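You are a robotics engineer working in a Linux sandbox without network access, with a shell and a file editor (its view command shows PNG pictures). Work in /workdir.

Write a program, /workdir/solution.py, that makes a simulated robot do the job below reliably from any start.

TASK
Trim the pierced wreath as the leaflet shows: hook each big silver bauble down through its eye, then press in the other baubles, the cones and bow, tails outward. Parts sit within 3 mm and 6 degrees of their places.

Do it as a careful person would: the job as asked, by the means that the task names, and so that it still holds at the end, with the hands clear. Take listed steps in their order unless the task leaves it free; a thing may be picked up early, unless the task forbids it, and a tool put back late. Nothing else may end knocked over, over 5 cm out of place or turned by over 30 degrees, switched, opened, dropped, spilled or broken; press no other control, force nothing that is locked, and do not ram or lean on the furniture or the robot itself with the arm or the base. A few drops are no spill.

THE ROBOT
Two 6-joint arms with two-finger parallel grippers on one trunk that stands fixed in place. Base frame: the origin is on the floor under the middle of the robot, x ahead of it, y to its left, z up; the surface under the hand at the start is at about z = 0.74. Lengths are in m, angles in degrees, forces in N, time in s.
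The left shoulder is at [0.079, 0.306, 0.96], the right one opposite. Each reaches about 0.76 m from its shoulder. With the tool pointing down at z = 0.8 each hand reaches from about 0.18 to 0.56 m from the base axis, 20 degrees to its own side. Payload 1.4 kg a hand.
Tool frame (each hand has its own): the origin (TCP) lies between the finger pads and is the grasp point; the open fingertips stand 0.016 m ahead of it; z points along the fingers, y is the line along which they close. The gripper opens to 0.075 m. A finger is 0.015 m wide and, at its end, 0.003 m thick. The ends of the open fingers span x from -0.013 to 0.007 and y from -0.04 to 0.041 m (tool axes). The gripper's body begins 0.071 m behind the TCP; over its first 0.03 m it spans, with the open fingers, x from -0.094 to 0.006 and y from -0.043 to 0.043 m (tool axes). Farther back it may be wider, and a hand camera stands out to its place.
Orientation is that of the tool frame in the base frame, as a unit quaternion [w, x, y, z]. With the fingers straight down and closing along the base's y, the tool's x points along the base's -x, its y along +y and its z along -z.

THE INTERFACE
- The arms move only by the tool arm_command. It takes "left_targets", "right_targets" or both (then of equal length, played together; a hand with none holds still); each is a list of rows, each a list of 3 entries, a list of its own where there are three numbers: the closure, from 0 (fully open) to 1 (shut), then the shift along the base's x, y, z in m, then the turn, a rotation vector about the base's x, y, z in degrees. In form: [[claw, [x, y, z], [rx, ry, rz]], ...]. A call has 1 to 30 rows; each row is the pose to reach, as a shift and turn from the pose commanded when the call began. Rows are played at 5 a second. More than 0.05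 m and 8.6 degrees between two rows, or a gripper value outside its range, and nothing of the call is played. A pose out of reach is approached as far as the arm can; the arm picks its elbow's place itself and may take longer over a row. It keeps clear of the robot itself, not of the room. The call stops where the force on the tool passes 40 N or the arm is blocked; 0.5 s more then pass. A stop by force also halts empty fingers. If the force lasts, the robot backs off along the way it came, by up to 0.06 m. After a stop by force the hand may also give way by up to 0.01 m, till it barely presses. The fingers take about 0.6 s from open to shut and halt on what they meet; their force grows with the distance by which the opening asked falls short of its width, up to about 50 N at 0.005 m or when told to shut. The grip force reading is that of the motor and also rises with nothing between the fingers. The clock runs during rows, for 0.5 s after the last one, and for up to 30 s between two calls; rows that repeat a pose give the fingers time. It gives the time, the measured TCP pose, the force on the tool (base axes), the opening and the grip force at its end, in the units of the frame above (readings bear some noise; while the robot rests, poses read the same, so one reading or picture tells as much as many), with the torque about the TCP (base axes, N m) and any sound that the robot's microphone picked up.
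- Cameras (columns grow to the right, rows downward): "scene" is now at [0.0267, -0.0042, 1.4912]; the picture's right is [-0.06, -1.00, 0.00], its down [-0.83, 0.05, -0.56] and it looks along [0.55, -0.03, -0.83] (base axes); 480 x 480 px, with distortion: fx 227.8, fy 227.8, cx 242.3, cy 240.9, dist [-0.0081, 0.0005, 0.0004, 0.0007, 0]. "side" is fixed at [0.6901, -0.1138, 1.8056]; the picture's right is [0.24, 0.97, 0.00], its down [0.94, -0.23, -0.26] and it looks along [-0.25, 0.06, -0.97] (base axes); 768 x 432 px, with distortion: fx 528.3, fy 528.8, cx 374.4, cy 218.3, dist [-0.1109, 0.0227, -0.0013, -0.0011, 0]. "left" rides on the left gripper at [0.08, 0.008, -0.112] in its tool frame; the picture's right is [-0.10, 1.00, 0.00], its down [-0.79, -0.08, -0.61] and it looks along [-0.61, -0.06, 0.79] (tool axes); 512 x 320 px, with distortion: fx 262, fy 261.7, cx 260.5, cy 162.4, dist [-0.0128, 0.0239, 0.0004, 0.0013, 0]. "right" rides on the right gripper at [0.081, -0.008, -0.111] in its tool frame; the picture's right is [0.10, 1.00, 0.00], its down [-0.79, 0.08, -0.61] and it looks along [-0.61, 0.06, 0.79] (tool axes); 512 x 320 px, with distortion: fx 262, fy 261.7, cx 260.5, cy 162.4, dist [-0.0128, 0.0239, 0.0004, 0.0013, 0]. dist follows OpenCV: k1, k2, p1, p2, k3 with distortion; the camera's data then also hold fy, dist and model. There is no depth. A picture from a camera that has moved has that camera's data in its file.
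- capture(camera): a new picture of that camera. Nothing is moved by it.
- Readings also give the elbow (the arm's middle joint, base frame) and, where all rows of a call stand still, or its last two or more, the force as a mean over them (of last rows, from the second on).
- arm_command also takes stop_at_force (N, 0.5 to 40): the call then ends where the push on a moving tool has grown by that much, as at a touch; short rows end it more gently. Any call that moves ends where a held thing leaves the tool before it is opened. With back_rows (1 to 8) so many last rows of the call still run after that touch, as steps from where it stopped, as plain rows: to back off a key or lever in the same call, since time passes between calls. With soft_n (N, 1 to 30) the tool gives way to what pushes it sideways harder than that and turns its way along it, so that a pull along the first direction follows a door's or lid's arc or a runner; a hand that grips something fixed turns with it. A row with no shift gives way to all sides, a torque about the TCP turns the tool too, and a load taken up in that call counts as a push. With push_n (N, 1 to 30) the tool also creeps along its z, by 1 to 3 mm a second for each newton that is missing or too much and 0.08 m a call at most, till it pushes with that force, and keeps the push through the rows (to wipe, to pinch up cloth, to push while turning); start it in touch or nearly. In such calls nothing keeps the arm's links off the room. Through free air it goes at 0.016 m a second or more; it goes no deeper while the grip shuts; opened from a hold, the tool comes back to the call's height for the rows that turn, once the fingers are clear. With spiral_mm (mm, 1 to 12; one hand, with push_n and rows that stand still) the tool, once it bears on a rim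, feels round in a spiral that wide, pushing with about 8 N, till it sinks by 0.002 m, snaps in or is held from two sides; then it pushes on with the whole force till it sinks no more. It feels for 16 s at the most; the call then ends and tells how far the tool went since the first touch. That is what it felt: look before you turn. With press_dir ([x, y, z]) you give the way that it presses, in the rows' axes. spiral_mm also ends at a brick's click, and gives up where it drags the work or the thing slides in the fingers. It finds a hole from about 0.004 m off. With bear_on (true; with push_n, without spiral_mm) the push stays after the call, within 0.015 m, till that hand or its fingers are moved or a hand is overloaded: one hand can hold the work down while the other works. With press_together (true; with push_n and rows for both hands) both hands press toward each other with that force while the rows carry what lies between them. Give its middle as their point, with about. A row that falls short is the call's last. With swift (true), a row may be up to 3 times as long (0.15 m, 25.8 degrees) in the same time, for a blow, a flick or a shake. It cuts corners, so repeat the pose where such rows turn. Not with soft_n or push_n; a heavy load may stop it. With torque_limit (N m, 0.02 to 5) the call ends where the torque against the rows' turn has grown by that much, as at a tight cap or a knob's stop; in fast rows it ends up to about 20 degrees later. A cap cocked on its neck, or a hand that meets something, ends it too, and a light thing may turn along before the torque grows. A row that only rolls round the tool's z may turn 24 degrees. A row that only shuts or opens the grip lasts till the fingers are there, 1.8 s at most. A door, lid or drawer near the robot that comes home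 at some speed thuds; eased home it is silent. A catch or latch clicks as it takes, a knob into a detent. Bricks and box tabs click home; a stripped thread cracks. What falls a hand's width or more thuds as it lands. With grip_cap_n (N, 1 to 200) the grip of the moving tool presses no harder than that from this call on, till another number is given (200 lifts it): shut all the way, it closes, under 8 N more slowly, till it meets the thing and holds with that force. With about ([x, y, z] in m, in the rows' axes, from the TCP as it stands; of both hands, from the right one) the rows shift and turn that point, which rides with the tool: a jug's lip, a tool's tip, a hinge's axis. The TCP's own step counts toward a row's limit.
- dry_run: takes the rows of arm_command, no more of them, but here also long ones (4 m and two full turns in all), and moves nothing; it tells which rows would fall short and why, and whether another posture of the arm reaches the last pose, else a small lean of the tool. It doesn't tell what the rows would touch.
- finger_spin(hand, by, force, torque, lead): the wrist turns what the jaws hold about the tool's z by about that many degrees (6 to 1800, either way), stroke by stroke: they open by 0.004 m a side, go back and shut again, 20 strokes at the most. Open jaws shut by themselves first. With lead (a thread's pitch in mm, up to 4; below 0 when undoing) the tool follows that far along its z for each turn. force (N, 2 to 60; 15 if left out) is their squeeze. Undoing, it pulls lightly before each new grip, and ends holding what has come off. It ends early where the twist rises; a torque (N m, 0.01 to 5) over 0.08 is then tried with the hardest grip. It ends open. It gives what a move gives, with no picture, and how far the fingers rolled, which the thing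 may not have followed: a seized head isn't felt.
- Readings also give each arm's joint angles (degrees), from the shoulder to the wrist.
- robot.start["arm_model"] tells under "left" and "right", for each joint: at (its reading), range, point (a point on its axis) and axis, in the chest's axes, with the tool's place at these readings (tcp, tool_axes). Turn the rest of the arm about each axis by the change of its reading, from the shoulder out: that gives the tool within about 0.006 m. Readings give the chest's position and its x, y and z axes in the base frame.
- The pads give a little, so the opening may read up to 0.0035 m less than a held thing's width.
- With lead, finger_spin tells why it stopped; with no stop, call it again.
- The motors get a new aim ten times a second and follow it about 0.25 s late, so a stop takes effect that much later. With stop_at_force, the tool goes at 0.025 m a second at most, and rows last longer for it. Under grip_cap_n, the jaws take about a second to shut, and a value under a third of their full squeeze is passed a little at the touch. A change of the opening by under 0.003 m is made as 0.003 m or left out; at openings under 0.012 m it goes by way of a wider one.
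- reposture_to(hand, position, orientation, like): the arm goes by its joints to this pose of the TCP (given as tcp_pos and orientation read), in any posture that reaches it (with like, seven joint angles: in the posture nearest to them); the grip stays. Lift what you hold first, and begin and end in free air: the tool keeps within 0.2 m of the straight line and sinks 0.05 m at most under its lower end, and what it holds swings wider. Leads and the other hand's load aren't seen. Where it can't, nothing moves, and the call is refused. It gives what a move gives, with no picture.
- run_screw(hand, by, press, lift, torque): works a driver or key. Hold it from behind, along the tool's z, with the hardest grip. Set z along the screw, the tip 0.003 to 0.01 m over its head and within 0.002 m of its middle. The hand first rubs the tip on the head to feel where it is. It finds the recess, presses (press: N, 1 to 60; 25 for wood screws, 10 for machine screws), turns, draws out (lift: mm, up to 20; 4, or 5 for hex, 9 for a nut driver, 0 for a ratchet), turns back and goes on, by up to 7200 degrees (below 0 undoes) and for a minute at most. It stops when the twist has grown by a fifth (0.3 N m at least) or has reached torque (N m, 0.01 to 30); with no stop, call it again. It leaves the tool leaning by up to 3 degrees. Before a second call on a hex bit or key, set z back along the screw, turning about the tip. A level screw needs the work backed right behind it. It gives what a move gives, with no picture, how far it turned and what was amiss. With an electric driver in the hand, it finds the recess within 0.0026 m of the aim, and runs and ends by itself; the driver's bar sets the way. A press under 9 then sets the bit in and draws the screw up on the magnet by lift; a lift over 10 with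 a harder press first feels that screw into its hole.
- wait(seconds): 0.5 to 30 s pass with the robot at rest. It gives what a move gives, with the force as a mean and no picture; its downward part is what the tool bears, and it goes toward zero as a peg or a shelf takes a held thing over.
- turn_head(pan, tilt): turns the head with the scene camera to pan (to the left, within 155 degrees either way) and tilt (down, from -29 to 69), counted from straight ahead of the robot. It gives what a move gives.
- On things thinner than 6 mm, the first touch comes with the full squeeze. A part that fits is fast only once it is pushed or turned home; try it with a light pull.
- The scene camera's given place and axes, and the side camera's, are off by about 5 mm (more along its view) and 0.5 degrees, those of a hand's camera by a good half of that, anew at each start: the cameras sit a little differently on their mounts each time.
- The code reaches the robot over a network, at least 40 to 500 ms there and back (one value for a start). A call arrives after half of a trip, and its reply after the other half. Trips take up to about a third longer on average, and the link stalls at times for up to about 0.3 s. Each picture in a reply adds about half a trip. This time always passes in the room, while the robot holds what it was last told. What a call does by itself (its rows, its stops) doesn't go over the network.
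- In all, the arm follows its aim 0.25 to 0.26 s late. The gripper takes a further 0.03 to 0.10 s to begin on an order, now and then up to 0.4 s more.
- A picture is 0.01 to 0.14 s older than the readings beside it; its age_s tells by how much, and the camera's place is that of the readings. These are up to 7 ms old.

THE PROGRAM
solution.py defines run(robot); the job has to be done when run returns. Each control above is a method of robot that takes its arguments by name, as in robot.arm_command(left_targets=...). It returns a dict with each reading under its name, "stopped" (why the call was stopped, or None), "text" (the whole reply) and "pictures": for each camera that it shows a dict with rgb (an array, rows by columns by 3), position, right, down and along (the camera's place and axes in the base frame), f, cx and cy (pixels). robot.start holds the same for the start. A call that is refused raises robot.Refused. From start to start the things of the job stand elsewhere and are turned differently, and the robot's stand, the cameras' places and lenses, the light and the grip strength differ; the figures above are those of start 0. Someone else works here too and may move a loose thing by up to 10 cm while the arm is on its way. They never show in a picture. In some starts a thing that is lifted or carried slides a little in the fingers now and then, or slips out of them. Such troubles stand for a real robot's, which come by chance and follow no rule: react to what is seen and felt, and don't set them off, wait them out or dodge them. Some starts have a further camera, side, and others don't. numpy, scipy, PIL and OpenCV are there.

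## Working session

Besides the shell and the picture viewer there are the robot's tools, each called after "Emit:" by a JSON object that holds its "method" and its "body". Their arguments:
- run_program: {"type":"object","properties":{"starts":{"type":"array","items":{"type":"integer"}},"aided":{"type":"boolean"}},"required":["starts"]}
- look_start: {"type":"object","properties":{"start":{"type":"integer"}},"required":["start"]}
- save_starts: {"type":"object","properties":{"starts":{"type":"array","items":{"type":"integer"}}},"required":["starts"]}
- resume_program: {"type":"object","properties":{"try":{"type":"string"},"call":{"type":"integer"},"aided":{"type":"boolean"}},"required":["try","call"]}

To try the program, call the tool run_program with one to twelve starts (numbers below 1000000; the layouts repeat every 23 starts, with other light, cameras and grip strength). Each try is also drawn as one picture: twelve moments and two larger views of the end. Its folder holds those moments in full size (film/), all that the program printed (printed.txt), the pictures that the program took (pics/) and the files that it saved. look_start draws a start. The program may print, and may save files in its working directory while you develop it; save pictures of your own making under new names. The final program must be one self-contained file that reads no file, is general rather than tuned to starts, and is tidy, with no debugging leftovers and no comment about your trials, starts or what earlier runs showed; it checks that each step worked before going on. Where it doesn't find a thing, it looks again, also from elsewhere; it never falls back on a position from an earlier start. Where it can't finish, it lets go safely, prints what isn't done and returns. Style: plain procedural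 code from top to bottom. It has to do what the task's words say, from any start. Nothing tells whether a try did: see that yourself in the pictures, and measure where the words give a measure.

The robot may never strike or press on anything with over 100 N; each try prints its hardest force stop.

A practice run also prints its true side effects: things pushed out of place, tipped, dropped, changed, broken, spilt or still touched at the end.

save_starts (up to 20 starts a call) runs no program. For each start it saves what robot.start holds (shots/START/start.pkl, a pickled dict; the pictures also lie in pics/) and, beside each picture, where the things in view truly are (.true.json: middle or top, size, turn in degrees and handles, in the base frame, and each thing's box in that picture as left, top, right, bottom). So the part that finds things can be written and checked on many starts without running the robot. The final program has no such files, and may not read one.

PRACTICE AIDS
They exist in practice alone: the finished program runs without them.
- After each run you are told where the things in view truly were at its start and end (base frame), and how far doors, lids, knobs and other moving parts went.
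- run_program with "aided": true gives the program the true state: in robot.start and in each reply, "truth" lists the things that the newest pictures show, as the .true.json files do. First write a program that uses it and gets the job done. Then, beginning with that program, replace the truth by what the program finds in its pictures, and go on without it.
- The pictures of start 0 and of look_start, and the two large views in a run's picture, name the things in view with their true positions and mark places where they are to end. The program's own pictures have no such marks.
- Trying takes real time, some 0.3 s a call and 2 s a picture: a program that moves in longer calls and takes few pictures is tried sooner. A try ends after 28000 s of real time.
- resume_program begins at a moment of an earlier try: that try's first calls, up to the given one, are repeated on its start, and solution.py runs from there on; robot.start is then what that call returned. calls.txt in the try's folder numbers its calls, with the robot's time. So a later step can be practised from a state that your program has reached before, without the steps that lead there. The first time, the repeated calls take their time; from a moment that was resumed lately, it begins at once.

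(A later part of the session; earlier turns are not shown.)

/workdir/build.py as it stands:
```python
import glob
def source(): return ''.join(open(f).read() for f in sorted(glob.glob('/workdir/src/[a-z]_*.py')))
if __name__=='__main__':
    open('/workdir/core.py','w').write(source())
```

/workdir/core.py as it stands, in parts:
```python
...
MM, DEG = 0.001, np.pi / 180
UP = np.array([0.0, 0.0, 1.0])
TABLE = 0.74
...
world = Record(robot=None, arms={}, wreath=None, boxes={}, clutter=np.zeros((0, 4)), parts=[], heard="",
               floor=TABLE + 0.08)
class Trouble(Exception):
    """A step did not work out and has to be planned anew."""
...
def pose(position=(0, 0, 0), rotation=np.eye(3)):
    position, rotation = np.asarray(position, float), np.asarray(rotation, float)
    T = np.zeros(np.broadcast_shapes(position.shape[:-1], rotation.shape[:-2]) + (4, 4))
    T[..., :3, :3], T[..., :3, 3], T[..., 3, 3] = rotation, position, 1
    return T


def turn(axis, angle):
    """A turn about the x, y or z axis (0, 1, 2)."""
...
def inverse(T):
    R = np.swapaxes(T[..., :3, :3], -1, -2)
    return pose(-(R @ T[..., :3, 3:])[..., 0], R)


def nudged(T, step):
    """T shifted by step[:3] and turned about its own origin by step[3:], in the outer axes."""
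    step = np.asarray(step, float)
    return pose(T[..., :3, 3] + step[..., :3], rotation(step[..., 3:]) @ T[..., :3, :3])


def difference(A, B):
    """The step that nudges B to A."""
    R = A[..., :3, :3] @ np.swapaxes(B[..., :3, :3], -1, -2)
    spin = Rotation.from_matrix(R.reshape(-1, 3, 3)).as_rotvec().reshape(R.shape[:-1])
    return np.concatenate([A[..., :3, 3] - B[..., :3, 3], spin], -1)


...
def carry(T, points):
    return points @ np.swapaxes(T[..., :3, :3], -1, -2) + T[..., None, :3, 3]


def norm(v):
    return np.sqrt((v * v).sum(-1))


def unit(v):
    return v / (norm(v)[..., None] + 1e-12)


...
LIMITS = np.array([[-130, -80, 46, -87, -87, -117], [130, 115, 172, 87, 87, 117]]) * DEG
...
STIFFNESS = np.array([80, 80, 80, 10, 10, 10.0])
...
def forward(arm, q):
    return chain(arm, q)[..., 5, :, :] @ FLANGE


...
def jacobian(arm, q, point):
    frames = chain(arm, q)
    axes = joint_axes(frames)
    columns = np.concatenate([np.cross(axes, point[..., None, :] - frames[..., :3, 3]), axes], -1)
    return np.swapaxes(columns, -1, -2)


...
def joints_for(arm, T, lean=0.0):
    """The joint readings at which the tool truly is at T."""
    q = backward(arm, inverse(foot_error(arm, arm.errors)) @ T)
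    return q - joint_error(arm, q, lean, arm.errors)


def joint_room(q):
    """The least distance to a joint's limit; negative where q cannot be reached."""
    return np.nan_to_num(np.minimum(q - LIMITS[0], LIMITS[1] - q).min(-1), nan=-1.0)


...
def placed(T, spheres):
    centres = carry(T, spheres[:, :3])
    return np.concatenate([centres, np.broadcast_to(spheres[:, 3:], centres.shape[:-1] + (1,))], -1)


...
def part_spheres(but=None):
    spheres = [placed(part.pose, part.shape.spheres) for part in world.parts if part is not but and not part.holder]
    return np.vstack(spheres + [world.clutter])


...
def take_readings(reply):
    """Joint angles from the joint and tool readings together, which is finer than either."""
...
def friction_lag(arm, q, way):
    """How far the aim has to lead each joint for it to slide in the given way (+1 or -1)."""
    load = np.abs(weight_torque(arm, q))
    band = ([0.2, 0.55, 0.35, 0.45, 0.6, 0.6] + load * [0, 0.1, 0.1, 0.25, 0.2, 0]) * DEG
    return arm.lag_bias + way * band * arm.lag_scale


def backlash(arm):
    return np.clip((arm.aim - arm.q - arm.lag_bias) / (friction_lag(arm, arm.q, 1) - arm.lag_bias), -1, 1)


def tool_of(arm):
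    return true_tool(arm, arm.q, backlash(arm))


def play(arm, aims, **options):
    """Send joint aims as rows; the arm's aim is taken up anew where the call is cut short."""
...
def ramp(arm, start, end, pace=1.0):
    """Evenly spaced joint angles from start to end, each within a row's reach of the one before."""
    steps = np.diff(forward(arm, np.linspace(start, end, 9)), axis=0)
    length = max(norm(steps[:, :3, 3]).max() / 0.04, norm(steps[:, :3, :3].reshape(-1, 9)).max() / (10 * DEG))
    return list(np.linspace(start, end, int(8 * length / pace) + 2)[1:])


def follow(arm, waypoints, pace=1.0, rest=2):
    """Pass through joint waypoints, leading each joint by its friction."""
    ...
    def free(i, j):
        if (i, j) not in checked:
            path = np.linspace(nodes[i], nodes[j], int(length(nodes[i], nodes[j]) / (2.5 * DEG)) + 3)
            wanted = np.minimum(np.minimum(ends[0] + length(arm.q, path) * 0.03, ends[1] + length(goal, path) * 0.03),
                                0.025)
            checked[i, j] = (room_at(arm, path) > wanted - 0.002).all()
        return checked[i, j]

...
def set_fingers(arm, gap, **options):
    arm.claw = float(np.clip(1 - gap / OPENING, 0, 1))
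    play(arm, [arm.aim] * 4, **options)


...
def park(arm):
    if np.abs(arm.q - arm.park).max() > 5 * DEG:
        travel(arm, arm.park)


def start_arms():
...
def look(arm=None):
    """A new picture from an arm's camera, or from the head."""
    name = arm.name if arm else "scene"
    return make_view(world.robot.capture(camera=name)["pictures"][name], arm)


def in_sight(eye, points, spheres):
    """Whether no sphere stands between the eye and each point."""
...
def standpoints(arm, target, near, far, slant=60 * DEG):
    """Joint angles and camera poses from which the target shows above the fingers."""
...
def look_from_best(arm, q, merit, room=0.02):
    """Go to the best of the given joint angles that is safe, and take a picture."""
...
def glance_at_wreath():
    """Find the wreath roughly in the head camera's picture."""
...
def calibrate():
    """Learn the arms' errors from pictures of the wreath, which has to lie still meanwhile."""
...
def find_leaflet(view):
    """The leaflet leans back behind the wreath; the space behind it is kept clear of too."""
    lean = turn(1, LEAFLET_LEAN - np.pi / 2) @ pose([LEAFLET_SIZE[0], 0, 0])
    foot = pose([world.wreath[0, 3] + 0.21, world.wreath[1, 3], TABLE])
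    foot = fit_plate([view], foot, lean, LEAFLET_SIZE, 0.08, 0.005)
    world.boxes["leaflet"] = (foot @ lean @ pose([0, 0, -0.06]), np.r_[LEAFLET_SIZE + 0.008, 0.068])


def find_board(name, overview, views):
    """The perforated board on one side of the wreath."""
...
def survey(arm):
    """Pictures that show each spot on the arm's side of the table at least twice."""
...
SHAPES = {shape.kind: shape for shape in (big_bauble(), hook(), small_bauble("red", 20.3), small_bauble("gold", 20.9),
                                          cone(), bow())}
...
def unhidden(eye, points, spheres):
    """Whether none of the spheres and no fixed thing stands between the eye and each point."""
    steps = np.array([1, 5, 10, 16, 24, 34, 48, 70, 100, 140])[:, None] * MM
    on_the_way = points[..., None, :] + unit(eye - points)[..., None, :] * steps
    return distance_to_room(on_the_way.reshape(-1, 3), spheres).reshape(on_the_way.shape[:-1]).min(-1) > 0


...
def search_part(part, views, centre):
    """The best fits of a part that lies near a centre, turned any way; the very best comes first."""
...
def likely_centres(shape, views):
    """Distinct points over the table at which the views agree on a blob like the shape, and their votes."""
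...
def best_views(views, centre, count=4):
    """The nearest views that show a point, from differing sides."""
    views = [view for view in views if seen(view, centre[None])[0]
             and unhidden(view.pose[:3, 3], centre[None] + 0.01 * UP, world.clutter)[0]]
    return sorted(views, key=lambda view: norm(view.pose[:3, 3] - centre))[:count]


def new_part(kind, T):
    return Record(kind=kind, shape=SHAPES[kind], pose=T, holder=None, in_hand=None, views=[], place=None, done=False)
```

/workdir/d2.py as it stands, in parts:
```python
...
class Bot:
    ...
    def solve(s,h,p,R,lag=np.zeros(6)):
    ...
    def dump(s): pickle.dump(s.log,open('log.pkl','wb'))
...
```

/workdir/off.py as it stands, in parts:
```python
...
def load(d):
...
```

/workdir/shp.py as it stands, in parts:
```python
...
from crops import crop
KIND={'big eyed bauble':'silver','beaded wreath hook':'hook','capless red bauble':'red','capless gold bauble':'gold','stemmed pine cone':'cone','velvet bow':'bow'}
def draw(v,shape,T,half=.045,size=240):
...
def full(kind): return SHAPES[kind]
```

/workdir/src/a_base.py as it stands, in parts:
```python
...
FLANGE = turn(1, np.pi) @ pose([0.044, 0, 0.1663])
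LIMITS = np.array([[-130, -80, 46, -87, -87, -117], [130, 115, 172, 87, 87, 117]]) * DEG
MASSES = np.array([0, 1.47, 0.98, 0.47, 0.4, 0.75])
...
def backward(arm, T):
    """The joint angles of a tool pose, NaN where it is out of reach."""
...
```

```bash
cd /workdir && cat > src/g_hands.py <<'EOF'


# ---------------------------------------------------------------- fine moves

JOINT_SETS = np.array(list(itertools.product((False, True), repeat=6)))[1:]


def creep(arm, waypoints, rest=2):
    """Pass through close joint waypoints by shifting the aim as far as each joint has to go."""
    aims, q = [arm.aim], arm.q
    for goal in waypoints:
        moving = np.abs(goal - q) > 0.02 * DEG
        way = np.where(moving, np.sign(goal - q), arm.way)
        aim = np.where(way == arm.way, aims[-1] + (goal - q) * moving, goal + friction_lag(arm, goal, 0.85 * way))
        aims += ramp(arm, aims[-1], aim, 0.4)
        arm.way, q = way, np.where(moving, goal, q)
    play(arm, aims[1:] + aims[-1:] * rest)


def miss_at(arm, goal, point):
    """The step from the tool to the pose goal, taken at a point that is given in the tool frame."""
    return difference(goal @ pose(point), tool_of(arm) @ pose(point))


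def steer(arm, goal, point=np.zeros(3), slack=(0.6 * MM, 0.6 * MM, 1.2 * MM)):
    """Bring the tool finely to a pose. Joints stick and slip, so only those move that are worth it."""
    weights = 2 / np.r_[slack, np.full(3, DEG)]
    for _ in range(7):
        miss = miss_at(arm, goal, point) * weights
        if norm(miss[:3]) < 2 and norm(miss[3:]) < 3:
            return True
        A = jacobian(arm, arm.q, carry(tool_of(arm), point[None])[0]) * weights[:, None] * DEG
        parts = A * JOINT_SETS[:, None, :]
        steps = np.linalg.solve(np.swapaxes(parts, 1, 2) @ parts + 2 * np.eye(6), (miss @ parts)[..., None])[..., 0]
        doubt = JOINT_SETS * (0.06 ** 2 + 0.12 ** 2 * (np.sign(steps) != arm.way))
        costs = ((steps @ A.T - miss) ** 2).sum(1) + 2 * (steps ** 2).sum(1) + doubt @ (A ** 2).sum(0)
        creep(arm, [arm.q + steps[costs.argmin()] * DEG], 3)
    return False


def glide(arm, goal, step=0.004):
    """Move the tool on a straight line to a pose nearby."""
    start = tool_of(arm)
    change = difference(goal, start)
    count = int(max(norm(change[:3]) / step, norm(change[3:]) * 0.1 / step)) + 1
    line = joints_for(arm, nudged(start, np.linspace(0, 1, count + 1)[:, None] * change), backlash(arm))
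    if joint_room(line).min() < -DEG:
        raise Trouble(f"the {arm.name} arm cannot go straight on")
    creep(arm, line[1:] - line[0] + arm.q)


def bear(arm, force, point):
    """Press with a force at a point of the tool, by aiming as far beyond as the soft joints need."""
    J = jacobian(arm, arm.q, carry(tool_of(arm), point[None])[0])
    give = J[:3].T @ force / STIFFNESS
    arm.way = np.sign(give)
    aim = np.clip(arm.q + give + friction_lag(arm, arm.q, np.clip(give / DEG, -1, 1)), *LIMITS)
    aims = ramp(arm, arm.aim, aim, 0.3)
    play(arm, aims + aims[-1:] * 3)


def relax(arm):
    """Take all force off the tool."""
    bear(arm, np.zeros(3), np.zeros(3))
EOF
python3 - <<'EOF'
s=open('/workdir/src/f_find.py').read()
s+='''

def share_met(fit):
    return fit.met.sum() / (fit.expected.sum() + 20)


def look_closely(part, arms):
    """A picture of a part from near by and from a side from which it has not been seen yet."""
    centre, best = part.pose[:3, 3], (-np.inf,)
    marks = carry(part.pose, np.vstack([part.shape.marks * 0.9, [0, 0, 0]]))
    for arm in arms:
        q, cameras = standpoints(arm, centre, 0.12 + 2.5 * part.shape.core, 0.36, 55 * DEG)
        eyes = cameras[:, :3, 3]
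        merit = -norm(eyes - centre) / 0.05
        for view in part.views:
            merit += 2.5 * np.minimum(norm(unit(eyes - centre) - unit(view.pose[:3, 3] - centre)), 0.7) / len(part.views)
        q, eyes, merit = (column[np.argsort(-merit)[:60]] for column in (q, eyes, merit))
        own = placed(part.pose, part.shape.spheres[part.shape.spheres[:, 3] > 0.01])
        merit = merit + [unhidden(eye, marks + 0.004 * UP, part_spheres(part)).mean() * 2 + in_sight(eye, marks, own).mean() * 2 for eye in eyes]
        if len(q):
            best = max(best, (merit.max() - (np.abs(arm.q - arm.park).max() < 0.2), arm, q, merit), key=lambda row: row[0])
    if len(best) == 1:
        raise Trouble("no arm can look there")
    part.views = part.views[-3:] + [look_from_best(*best[1:], 0.015)]
'''
open('/workdir/src/f_find.py','w').write(s)
EOF
python3 build.py
cat > rec.py <<'EOF'
# development wrapper: records every call and reply
import pickle,time,cv2,copy,numpy as np
class Rec:
    def __init__(s,robot): s.robot=robot; s.start=robot.start; s.Refused=robot.Refused; s.log=[]; s.truth=robot.start.get('truth'); s.n=0; s.last=robot.start; s.clock=0
    def __getattr__(s,name):
        f=getattr(s.robot,name)
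        def g(**kw):
            s.n+=1; r=f(**kw)
            if r.get('truth'): s.truth=r['truth']
            s.last=r; s.clock=r.get('clock',s.clock)
            return r
        return g
def packview(v):
    d={k:x for k,x in vars(v).items() if k not in('rgb','free','arm') and isinstance(x,(np.ndarray,float,int,str))}
    d['gains']=v.arm.gains if v.arm else np.ones(3,np.float32); d['rgb']=cv2.imencode('.png',np.clip(v.rgb/d['gains']-11.5,0,255).astype(np.uint8))[1]; d['free']=cv2.imencode('.png',v.free.astype(np.uint8))[1]; d['arm']=v.arm.name if v.arm else None
    return d
def unpackview(d,C):
    v=C.Record(**d); v.cues={}; v.rgb=(cv2.imdecode(d['rgb'],1).astype(np.float32)+12)*d.get('gains',np.float32(1)); v.free=cv2.imdecode(d['free'],0).astype(np.float32); v.arm=C.world.arms.get(d['arm']); return v
def checkpoint(C,name,extra=None):
    """pickles the world; views are packed, shapes go by name"""
    class P(pickle.Pickler):
        def persistent_id(s,o):
            if isinstance(o,C.Record) and hasattr(o,'rgb'): return ('view',pickle.dumps(packview(o)))
            if isinstance(o,C.Record) and hasattr(o,'solids'): return ('shape',o.kind)
            if o is C.world.robot: return ('robot',0)
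    with open(name,'wb') as f: P(f).dump((dict(vars(C.world)),C.world.robot.n,extra))
def restore(C,name):
    views=[]
    class U(pickle.Unpickler):
        def persistent_load(s,k):
            if k[0]=='shape': return C.SHAPES[k[1]]
            if k[0]=='robot': return C.world.robot
            d=pickle.loads(k[1]); v=unpackview(d,C); views.append((v,d['arm'])); return v
    w,n,extra=U(open(name,'rb')).load()
    vars(C.world).update(w)
    for v,a in views: v.arm=C.world.arms.get(a)
    if C.world.robot is not None: C.world.robot.n=n
    return extra
EOF
cat > dv.py <<'EOF'
# helpers for the physical tests
import sys,time,pickle; sys.path.insert(0,'/workdir')
import core as C, rec
from core import *
np.set_printoptions(precision=2,suppress=True,linewidth=200)
KIND={'big eyed bauble':'silver','beaded wreath hook':'hook','capless red bauble':'red','capless gold bauble':'gold','stemmed pine cone':'cone','velvet bow':'bow'}
N=dict(silver=3,hook=3,red=3,gold=3,cone=2,bow=1)
def setup():
    start_arms()
    for a in world.arms.values(): park(a)
    find_leaflet(glance_at_wreath())
    for k in range(3):
        try: V=calibrate(); break
        except Trouble as t:
            print(t)
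            for a in world.arms.values(): park(a)
    S=[look()]
    for a in world.arms.values():
        s=survey(a); S+=s; park(a); find_board(a.name,S[0],s)
    world.floor=TABLE; V=S[1:]
    for k in N:
        c,m=likely_centres(SHAPES[k],V); F=[]
        for p,x in list(zip(c,m))[:N[k]+4]:
            part=new_part(k,pose(p)); W=best_views(V,p)
            if W: f=search_part(part,W,p); part.pose=f.pose; F.append((share_met(f)+x*.5,part))
        got=[]
        for x,p in sorted(F,key=lambda r:-r[0]):
            if len(got)<N[k] and all(norm(p.pose[:3,3]-o.pose[:3,3])>.02 for o in got): got.append(p); print(k,p.pose[:3,3]*1e3,'%.2f'%x)
        world.parts+=got
    take_readings(world.robot.wait(seconds=.5))
    rec.checkpoint(C,'ck.pkl',S); print('calls',world.robot.n)
def resume(robot,d,name='ck.pkl'):
    x=rec.restore(C,f'/workdir/runs/{d}/{name}'); take_readings(robot.start); return x
def tr(kind,p):
    T=[t for t in world.robot.truth or [] if KIND.get(t['name'])==kind]
    if not T: return None
    t=min(T,key=lambda t:norm(np.array(t['centre'])-p)); return t['centre'],round(t['yaw'],1),t['tilt']
def inspect(part,arms,n=3):
    part.views=[]
    for k in range(n): look_closely(part,arms)
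    f=search_part(part,part.views,part.pose[:3,3]); part.pose=f.pose
    print('seen',part.kind,part.pose[:3,3]*1e3,'z',part.pose[:3,2],'x',part.pose[:3,0],f.met,f.expected,tr(part.kind,part.pose[:3,3]))
def nearest(kind,p): return min((x for x in world.parts if x.kind==kind),key=lambda x:norm(x.pose[:2,3]-p[:2]))
def show(arm,t=''):
    print(t,'tool',tool_of(arm)[:3,3]*1e3,'F',arm.force,'lag',(arm.aim-arm.q)/DEG,'gap %.1f'%(arm.gap*1e3),arm.grip_force,world.heard.replace('None','').split()); world.heard=''
EOF
cat > solution.py <<'EOF'
import sys; sys.path.insert(0,'/workdir')
from dv import *
def run(robot):
    world.robot=rec.Rec(robot)
    setup()
    a=world.arms['right']
    q=np.array([0,40,50,20,0,0])*DEG
    rows=[]
    for e in (60,48,44,40,35,30,25,20):
        q[2]=e*DEG; s=difference(forward(a,q),forward(a,a.aim)); rows.append([0,s[:3].tolist(),(s[3:]/DEG).tolist()])
    print(robot.dry_run(right_targets=rows)['text'])
EOF
```

```text
(no output)
```

Emit:
{"method": "run_program", "body": {"starts": [10,13], "aided": true}}

```text
start 10: the program ran to its end; ended at 248 s after 108 calls; force stops 0; side effects: none; picture: runs/016_start10/film.png
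truly, at the start (base frame, m): pierced wreath middle [0.417, -0.063, 0.756], turned -90.0 degrees; big eyed bauble middle [0.296, 0.26, 0.786], turned -149.0 degrees; big eyed bauble middle [0.371, 0.26, 0.786], turned -149.0 degrees; big eyed bauble middle [0.446, 0.26, 0.786], turned -149.0 degrees; beaded wreath hook middle [0.546, 0.141, 0.744], turned -157.0 degrees; capless red bauble middle [0.33, -0.448, 0.758], turned 75.0 degrees; capless gold bauble middle [0.275, -0.185, 0.758], turned -66.0 degrees; beaded wreath hook middle [0.248, 0.147, 0.744], turned 88.0 degrees; capless red bauble middle [0.342, -0.316, 0.782], turned -90.0 degrees; capless gold bauble middle [0.342, -0.388, 0.782], turned -90.0 degrees; beaded wreath hook middle [0.416, 0.325, 0.744], turned -105.0 degrees; capless red bauble middle [0.404, -0.316, 0.782], turned -90.0 degrees; capless gold bauble middle [0.61, -0.351, 0.758], turned 12.0 degrees; stemmed pine cone middle [0.521, -0.471, 0.753], turned -102.0 degrees; stemmed pine cone middle [0.432, -0.488, 0.753], turned 72.0 degrees; velvet bow middle [0.51, -0.352, 0.77], turned -90.0 degrees
truly, at the end (base frame, m): pierced wreath middle [0.417, -0.063, 0.756], turned -90.0 degrees; big eyed bauble middle [0.296, 0.26, 0.786], turned -149.0 degrees; big eyed bauble middle [0.371, 0.26, 0.786], turned -149.0 degrees; big eyed bauble middle [0.446, 0.26, 0.786], turned -149.0 degrees; beaded wreath hook middle [0.546, 0.141, 0.744], turned -157.0 degrees; capless red bauble middle [0.33, -0.448, 0.758], turned 75.0 degrees; capless gold bauble middle [0.275, -0.185, 0.758], turned -66.0 degrees; beaded wreath hook middle [0.248, 0.147, 0.744], turned 88.0 degrees; capless red bauble middle [0.342, -0.316, 0.782], turned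 -90.0 degrees; capless gold bauble middle [0.342, -0.388, 0.782], turned -90.0 degrees; beaded wreath hook middle [0.416, 0.325, 0.744], turned -105.0 degrees; capless red bauble middle [0.404, -0.316, 0.782], turned -90.0 degrees; capless gold bauble middle [0.61, -0.351, 0.758], turned 12.0 degrees; stemmed pine cone middle [0.521, -0.471, 0.753], turned -102.0 degrees; stemmed pine cone middle [0.432, -0.488, 0.753], turned 72.0 degrees; velvet bow middle [0.51, -0.352, 0.77], turned -90.0 degrees
silver [301.27 252.33 790.44] 1.11
silver [376.66 252.54 790.47] 1.11
silver [452.09 251.71 790.2 ] 1.07
hook [542.29 153.51 742.39] 1.01
hook [261.79 144.24 744.22] 0.80
hook [400.3  331.11 757.71] 0.68
red [ 340.84 -319.99  787.39] 1.29
red [ 403.29 -319.95  787.01] 1.28
red [ 326.79 -457.56  759.87] 1.26
gold [ 606.08 -357.34  758.35] 1.24
gold [ 342.97 -389.6   793.56] 1.15
gold [ 274.27 -192.64  763.2 ] 0.99
cone [ 435.34 -494.52  751.17] 1.26
cone [ 514.82 -475.65  750.75] 1.21
bow [ 515.91 -357.16  776.55] 1.18
calls 107
every row is in reach

start 13: the program ran to its end; ended at 278 s after 103 calls; force stops 0; side effects: none; picture: runs/016_start13/film.png
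truly, at the start (base frame, m): pierced wreath middle [0.367, -0.063, 0.756], turned -90.0 degrees; big eyed bauble middle [0.246, 0.26, 0.786], turned -149.0 degrees; big eyed bauble middle [0.321, 0.26, 0.786], turned -149.0 degrees; big eyed bauble middle [0.396, 0.26, 0.786], turned -149.0 degrees; beaded wreath hook middle [0.307, 0.127, 0.744], turned -107.0 degrees; capless red bauble middle [0.195, -0.204, 0.758], turned 20.0 degrees; capless gold bauble middle [0.492, -0.46, 0.758], turned -122.0 degrees; beaded wreath hook middle [0.177, -0.077, 0.744], turned -1.0 degrees; capless red bauble middle [0.374, -0.464, 0.758], turned 2.0 degrees; capless gold bauble middle [0.275, -0.513, 0.758], turned -152.0 degrees; beaded wreath hook middle [0.563, 0.237, 0.744], turned 61.0 degrees; capless red bauble middle [0.354, -0.316, 0.782], turned -90.0 degrees; capless gold bauble middle [0.433, -0.466, 0.758], turned -83.0 degrees; stemmed pine cone middle [0.183, -0.397, 0.753], turned 156.0 degrees; stemmed pine cone middle [0.429, -0.262, 0.753], turned -82.0 degrees; velvet bow middle [0.554, -0.323, 0.754], turned -141.0 degrees
truly, at the end (base frame, m): pierced wreath middle [0.367, -0.063, 0.756], turned -90.0 degrees; big eyed bauble middle [0.246, 0.26, 0.786], turned -149.0 degrees; big eyed bauble middle [0.321, 0.26, 0.786], turned -149.0 degrees; big eyed bauble middle [0.396, 0.26, 0.786], turned -149.0 degrees; beaded wreath hook middle [0.307, 0.127, 0.744], turned -107.0 degrees; capless red bauble middle [0.195, -0.204, 0.758], turned 20.0 degrees; capless gold bauble middle [0.492, -0.46, 0.758], turned -122.0 degrees; beaded wreath hook middle [0.177, -0.077, 0.744], turned -1.0 degrees; capless red bauble middle [0.374, -0.464, 0.758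], turned 2.0 degrees; capless gold bauble middle [0.275, -0.513, 0.758], turned -152.0 degrees; beaded wreath hook middle [0.563, 0.237, 0.744], turned 61.0 degrees; capless red bauble middle [0.354, -0.316, 0.782], turned -90.0 degrees; capless gold bauble middle [0.433, -0.466, 0.758], turned -83.0 degrees; stemmed pine cone middle [0.183, -0.397, 0.753], turned 156.0 degrees; stemmed pine cone middle [0.429, -0.262, 0.753], turned -82.0 degrees; velvet bow middle [0.554, -0.323, 0.754], turned -141.0 degrees
silver [400.93 254.26 789.26] 1.14
silver [250.5  253.81 788.8 ] 1.10
silver [321.08 260.37 788.78] 0.81
hook [579.98 231.73 741.56] 0.93
hook [176.64 -92.97 742.93] 0.81
hook [292.14 132.65 742.69] 0.69
red [ 355.39 -316.74  787.64] 1.25
red [ 370.71 -465.63  761.42] 1.24
red [ 198.52 -200.64  758.93] 1.16
gold [ 435.28 -463.16  758.84] 1.21
gold [ 496.1  -456.83  760.96] 1.19
gold [ 273.04 -515.16  761.11] 1.12
cone [ 425.52 -263.88  752.62] 1.27
cone [ 188.02 -398.15  757.77] 0.98
bow [ 556.04 -325.59  766.69] 1.18
calls 102
every row is in reach
```

```bash
cd /workdir && cat > solution.py <<'EOF'
import sys; sys.path.insert(0,'/workdir')
from dv import *
DOWN=turn(1,np.pi)
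def run(robot):
    world.robot=rec.Rec(robot); resume(robot,'016_start10')
    a=world.arms['right']
    for e in (50,40,30,22,16):
        q=np.array([0,50,e,60,0,0])*DEG
        try: follow(a,[q])
        except Trouble as t: print(t)
        print(e,a.q/DEG,a.aim/DEG)
    follow(a,[np.array([0,20,70,60,0,0])*DEG])
    b=nearest('bow',np.zeros(2)); inspect(b,[a])
    set_fingers(a,0)
    B=b.pose
    for x,y,yaw in ((-8,0,0),(-8,13,0),(-10,20,0),(-10,30,0),(25,17,0),(36,24,0),(25,0,0),(-26,0,90),(8,0,90)):
        R=turn(2,yaw*DEG)@DOWN
        p=carry(B,np.array([[x,y,0]])*MM)[0]
        T=lambda z: pose([p[0],p[1],z+.016])@R
        follow(a,[joints_for(a,T(.81))]); steer(a,T(.795)); glide(a,T(.766)); z1=tool_of(a)[2,3]-.016
        bear(a,-2*UP,np.zeros(3)); z2=tool_of(a)[2,3]-.016
        print(x,y,yaw,'tip z rel bow %.1f %.1f'%((z1-B[2,3])*1e3,(z2-B[2,3])*1e3),'xy',carry(inverse(B),tool_of(a)[None,:3,3])[0,:2]*1e3)
        relax(a); glide(a,T(.81),.01)
    look(a); print(tr('bow',B[:3,3]))
    # grips on the knot
    for name,yaw,gap,zt in (('y',0,.026,-.004),('x',90,.034,-.003)):
        R=turn(2,yaw*DEG)@DOWN; p=carry(B,np.array([[-8,0,0]])*MM)[0]
        T=lambda z: pose([p[0],p[1],z+.016])@R
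        set_fingers(a,gap); follow(a,[joints_for(a,T(.81))]); steer(a,T(.795)); glide(a,T(B[2,3]+zt)); bear(a,-1*UP,np.zeros(3)); relax(a)
        print(name,'tip z rel %.1f'%((tool_of(a)[2,3]-.016-B[2,3])*1e3)); look(a)
        set_fingers(a,0,grip_cap_n=30); show(a,'closed'); look(a); print(tr('bow',B[:3,3]))
        set_fingers(a,gap); glide(a,T(.81),.01)
EOF
```

```text
(no output)
```

Emit:
{"method": "resume_program", "body": {"try": "016_start10", "call": 107, "aided": true}}

```text
start 10: the program crashed; ended at 284 s after 21 calls; force stops 0; side effects: none; picture: runs/017_start10/film.png
truly, at the start (base frame, m): pierced wreath middle [0.417, -0.063, 0.756], turned -90.0 degrees; big eyed bauble middle [0.296, 0.26, 0.786], turned -149.0 degrees; big eyed bauble middle [0.371, 0.26, 0.786], turned -149.0 degrees; big eyed bauble middle [0.446, 0.26, 0.786], turned -149.0 degrees; beaded wreath hook middle [0.546, 0.141, 0.744], turned -157.0 degrees; capless red bauble middle [0.33, -0.448, 0.758], turned 75.0 degrees; capless gold bauble middle [0.275, -0.185, 0.758], turned -66.0 degrees; beaded wreath hook middle [0.248, 0.147, 0.744], turned 88.0 degrees; capless red bauble middle [0.342, -0.316, 0.782], turned -90.0 degrees; capless gold bauble middle [0.342, -0.388, 0.782], turned -90.0 degrees; beaded wreath hook middle [0.416, 0.325, 0.744], turned -105.0 degrees; capless red bauble middle [0.404, -0.316, 0.782], turned -90.0 degrees; capless gold bauble middle [0.61, -0.351, 0.758], turned 12.0 degrees; stemmed pine cone middle [0.521, -0.471, 0.753], turned -102.0 degrees; stemmed pine cone middle [0.432, -0.488, 0.753], turned 72.0 degrees; velvet bow middle [0.51, -0.352, 0.77], turned -90.0 degrees
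truly, at the end (base frame, m): pierced wreath middle [0.417, -0.063, 0.756], turned -90.0 degrees; big eyed bauble middle [0.296, 0.26, 0.786], turned -149.0 degrees; big eyed bauble middle [0.371, 0.26, 0.786], turned -149.0 degrees; big eyed bauble middle [0.446, 0.26, 0.786], turned -149.0 degrees; beaded wreath hook middle [0.546, 0.141, 0.744], turned -157.0 degrees; capless red bauble middle [0.33, -0.448, 0.758], turned 75.0 degrees; capless gold bauble middle [0.275, -0.185, 0.758], turned -66.0 degrees; beaded wreath hook middle [0.248, 0.147, 0.744], turned 88.0 degrees; capless red bauble middle [0.342, -0.316, 0.782], turned -90.0 degrees; capless gold bauble middle [0.342, -0.388, 0.782], turned -90.0 degrees; beaded wreath hook middle [0.416, 0.325, 0.744], turned -105.0 degrees; capless red bauble middle [0.404, -0.316, 0.782], turned -90.0 degrees; capless gold bauble middle [0.61, -0.351, 0.758], turned 12.0 degrees; stemmed pine cone middle [0.521, -0.471, 0.753], turned -102.0 degrees; stemmed pine cone middle [0.432, -0.488, 0.753], turned 72.0 degrees; velvet bow middle [0.51, -0.352, 0.77], turned -90.0 degrees
50 [ 0.27 50.33 50.02 60.1  -0.09  0.31] [ 0.16 51.38 49.15 59.2  -0.87  0.77]
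40 [ 0.1  49.76 41.17 59.08  0.22  0.19] [-0.33 48.49 39.13 59.1   0.84 -0.55]
30 [ 0.01 49.9  30.3  59.69 -0.43 -0.31] [-0.44 51.24 28.99 60.81 -0.87 -0.74]
22 [ 0.   50.12 21.61 60.   -0.17  0.08] [-0.44 51.34 20.93 61.12  0.84  0.77]
16 [-0.07 46.19 21.29 58.48  0.45 -0.03] [-0.44 48.53 15.06 61.12  1.01 -0.55]
seen bow [ 515.97 -355.75  779.21] z [ 0.01 -0.    1.  ] x [-1.    0.    0.01] [ 35.   0. 121. 103. 106. 113. 112.  91.] [ 35.   0. 144. 118. 115. 152. 120.  97.] ([0.51, -0.352, 0.77], -90.0, 0)
Traceback (most recent call last):
  File "solution.py", line 20, in run
    follow(a,[joints_for(a,T(.81))]); steer(a,T(.795)); glide(a,T(.766)); z1=tool_of(a)[2,3]-.016
                                                        ~~~~~^^^^^^^^^^^
  File "/workdir/core.py", line 1294, in glide
    raise Trouble(f"the {arm.name} arm cannot go straight on")
core.Trouble: the right arm cannot go straight on
```

```bash
cd /workdir && sed -i 's/\[-130, -80, 46, -87/[-130, -80, 22, -87/' src/a_base.py && python3 build.py && python3 - <<'EOF'
from dv import *
rec.restore(C,'runs/016_start10/ck.pkl')
a=world.arms['right']; print(a.errors[:6]/DEG)
for z in (.826,.78):
  for yaw in (0,90):
    print(joints_for(a,pose([.524,-.356,z])@turn(2,yaw*DEG)@turn(1,np.pi))/DEG)
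# reach against tilt
for tilt in (0,15,30,45,52,60):
    r=np.arange(.3,.8,.002); T=pose(np.c_[.06+r,0*r-.3,0*r+.75])@turn(1,np.pi-tilt*DEG)
    q=backward(a,T); ok=joint_room(q)>2*DEG; print(tilt,r[ok].min(),r[ok].max(),q[ok][-1]/DEG)
EOF
python3 - <<'EOF'
s=open('/workdir/solution.py').read()
i=s.index('    for e in'); j=s.index("    b=nearest")
open('/workdir/solution.py','w').write(s[:i]+s[j:])
EOF
```

```text
[ 0.27 -0.15 -0.02  0.24 -1.83 -2.16]
[-6.44 64.49 40.77 74.57  1.87  8.33]
[-1.61 49.33 69.41 61.08  1.92 93.5 ]
[-6.44 66.47 47.4  65.95  1.87  8.32]
[-1.6  53.12 73.4  53.3   1.92 93.49]
0 0.3 0.48800000000000016 [ 0.   80.24 26.81 72.95 -0.    0.  ]
15 0.3 0.5520000000000003 [ 0.   80.38 25.79 58.83 -0.    0.  ]
30 0.3 0.6140000000000003 [ 0.   80.87 27.84 41.29 -0.    0.  ]
45 0.3 0.6720000000000004 [ 0.   84.99 26.05 23.95 -0.    0.  ]
52 0.3 0.6940000000000004 [ 0.   86.28 27.64 14.08 -0.    0.  ]
60 0.336 0.7160000000000004 [ 0.   89.06 27.54  3.4  -0.    0.  ]
```

Emit:
{"method": "resume_program", "body": {"try": "016_start10", "call": 107, "aided": true}}

```text
start 10: the program ran to its end; ended at 454 s after 131 calls; force stops 0; side effects: none; picture: runs/018_start10/film.png
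truly, at the start (base frame, m): pierced wreath middle [0.417, -0.063, 0.756], turned -90.0 degrees; big eyed bauble middle [0.296, 0.26, 0.786], turned -149.0 degrees; big eyed bauble middle [0.371, 0.26, 0.786], turned -149.0 degrees; big eyed bauble middle [0.446, 0.26, 0.786], turned -149.0 degrees; beaded wreath hook middle [0.546, 0.141, 0.744], turned -157.0 degrees; capless red bauble middle [0.33, -0.448, 0.758], turned 75.0 degrees; capless gold bauble middle [0.275, -0.185, 0.758], turned -66.0 degrees; beaded wreath hook middle [0.248, 0.147, 0.744], turned 88.0 degrees; capless red bauble middle [0.342, -0.316, 0.782], turned -90.0 degrees; capless gold bauble middle [0.342, -0.388, 0.782], turned -90.0 degrees; beaded wreath hook middle [0.416, 0.325, 0.744], turned -105.0 degrees; capless red bauble middle [0.404, -0.316, 0.782], turned -90.0 degrees; capless gold bauble middle [0.61, -0.351, 0.758], turned 12.0 degrees; stemmed pine cone middle [0.521, -0.471, 0.753], turned -102.0 degrees; stemmed pine cone middle [0.432, -0.488, 0.753], turned 72.0 degrees; velvet bow middle [0.51, -0.352, 0.77], turned -90.0 degrees
truly, at the end (base frame, m): pierced wreath middle [0.417, -0.063, 0.756], turned -90.0 degrees; big eyed bauble middle [0.296, 0.26, 0.786], turned -149.0 degrees; big eyed bauble middle [0.371, 0.26, 0.786], turned -149.0 degrees; big eyed bauble middle [0.446, 0.26, 0.786], turned -149.0 degrees; beaded wreath hook middle [0.546, 0.141, 0.744], turned -157.0 degrees; capless red bauble middle [0.33, -0.448, 0.758], turned 75.0 degrees; capless gold bauble middle [0.275, -0.185, 0.758], turned -66.0 degrees; beaded wreath hook middle [0.248, 0.147, 0.744], turned 88.0 degrees; capless red bauble middle [0.343, -0.317, 0.782], turned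 -90.0 degrees; capless gold bauble middle [0.343, -0.389, 0.782], turned -90.0 degrees; beaded wreath hook middle [0.416, 0.325, 0.744], turned -105.0 degrees; capless red bauble middle [0.405, -0.317, 0.782], turned -90.0 degrees; capless gold bauble middle [0.61, -0.351, 0.758], turned 12.0 degrees; stemmed pine cone middle [0.521, -0.471, 0.753], turned -102.0 degrees; stemmed pine cone middle [0.432, -0.488, 0.753], turned 72.0 degrees; velvet bow middle [0.511, -0.353, 0.77], turned -90.0 degrees
seen bow [ 516.86 -355.66  779.53] z [ 0. -0.  1.] x [-1.  0.  0.] [ 33.   0. 141. 105.  64. 109. 115.  81.] [ 37.   0. 167. 112.  68. 145. 118.  84.] ([0.51, -0.352, 0.77], -90.0, 0)
-8 0 0 tip z rel bow 6.8 7.6 xy [-6.48  0.03]
-8 13 0 tip z rel bow 4.2 4.5 xy [-6.32 14.02]
-10 20 0 tip z rel bow 8.4 8.5 xy [-7.28 20.74]
-10 30 0 tip z rel bow 10.5 10.6 xy [-9.19 31.77]
25 17 0 tip z rel bow -6.1 -6.2 xy [22.2  17.11]
36 24 0 tip z rel bow -8.2 -8.0 xy [36.39 25.04]
25 0 0 tip z rel bow -10.3 -10.3 xy [24.94  0.44]
-26 0 90 tip z rel bow -9.7 -11.9 xy [-28.48  -1.05]
8 0 90 tip z rel bow -5.9 -5.8 xy [8.43 0.8 ]
([0.509, -0.353, 0.77], -88.0, 0)
y tip z rel 8.3
closed tool [ 522.7  -356.65  803.79] F [ 7.3 -1.4  1.6] lag [-0.08 -0.19 -0.14 -0.1   0.14 -0.11] gap 0.0 0.1 []
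([0.509, -0.353, 0.77], -87.0, 0)
x tip z rel 0.7
closed tool [ 526.4  -356.62  796.8 ] F [-2.2 -0.1 -0.5] lag [-0.04 -0.23  0.01 -0.78  0.02 -0.01] gap 19.2 28.7 []
([0.511, -0.353, 0.771], -90.0, 2)
```

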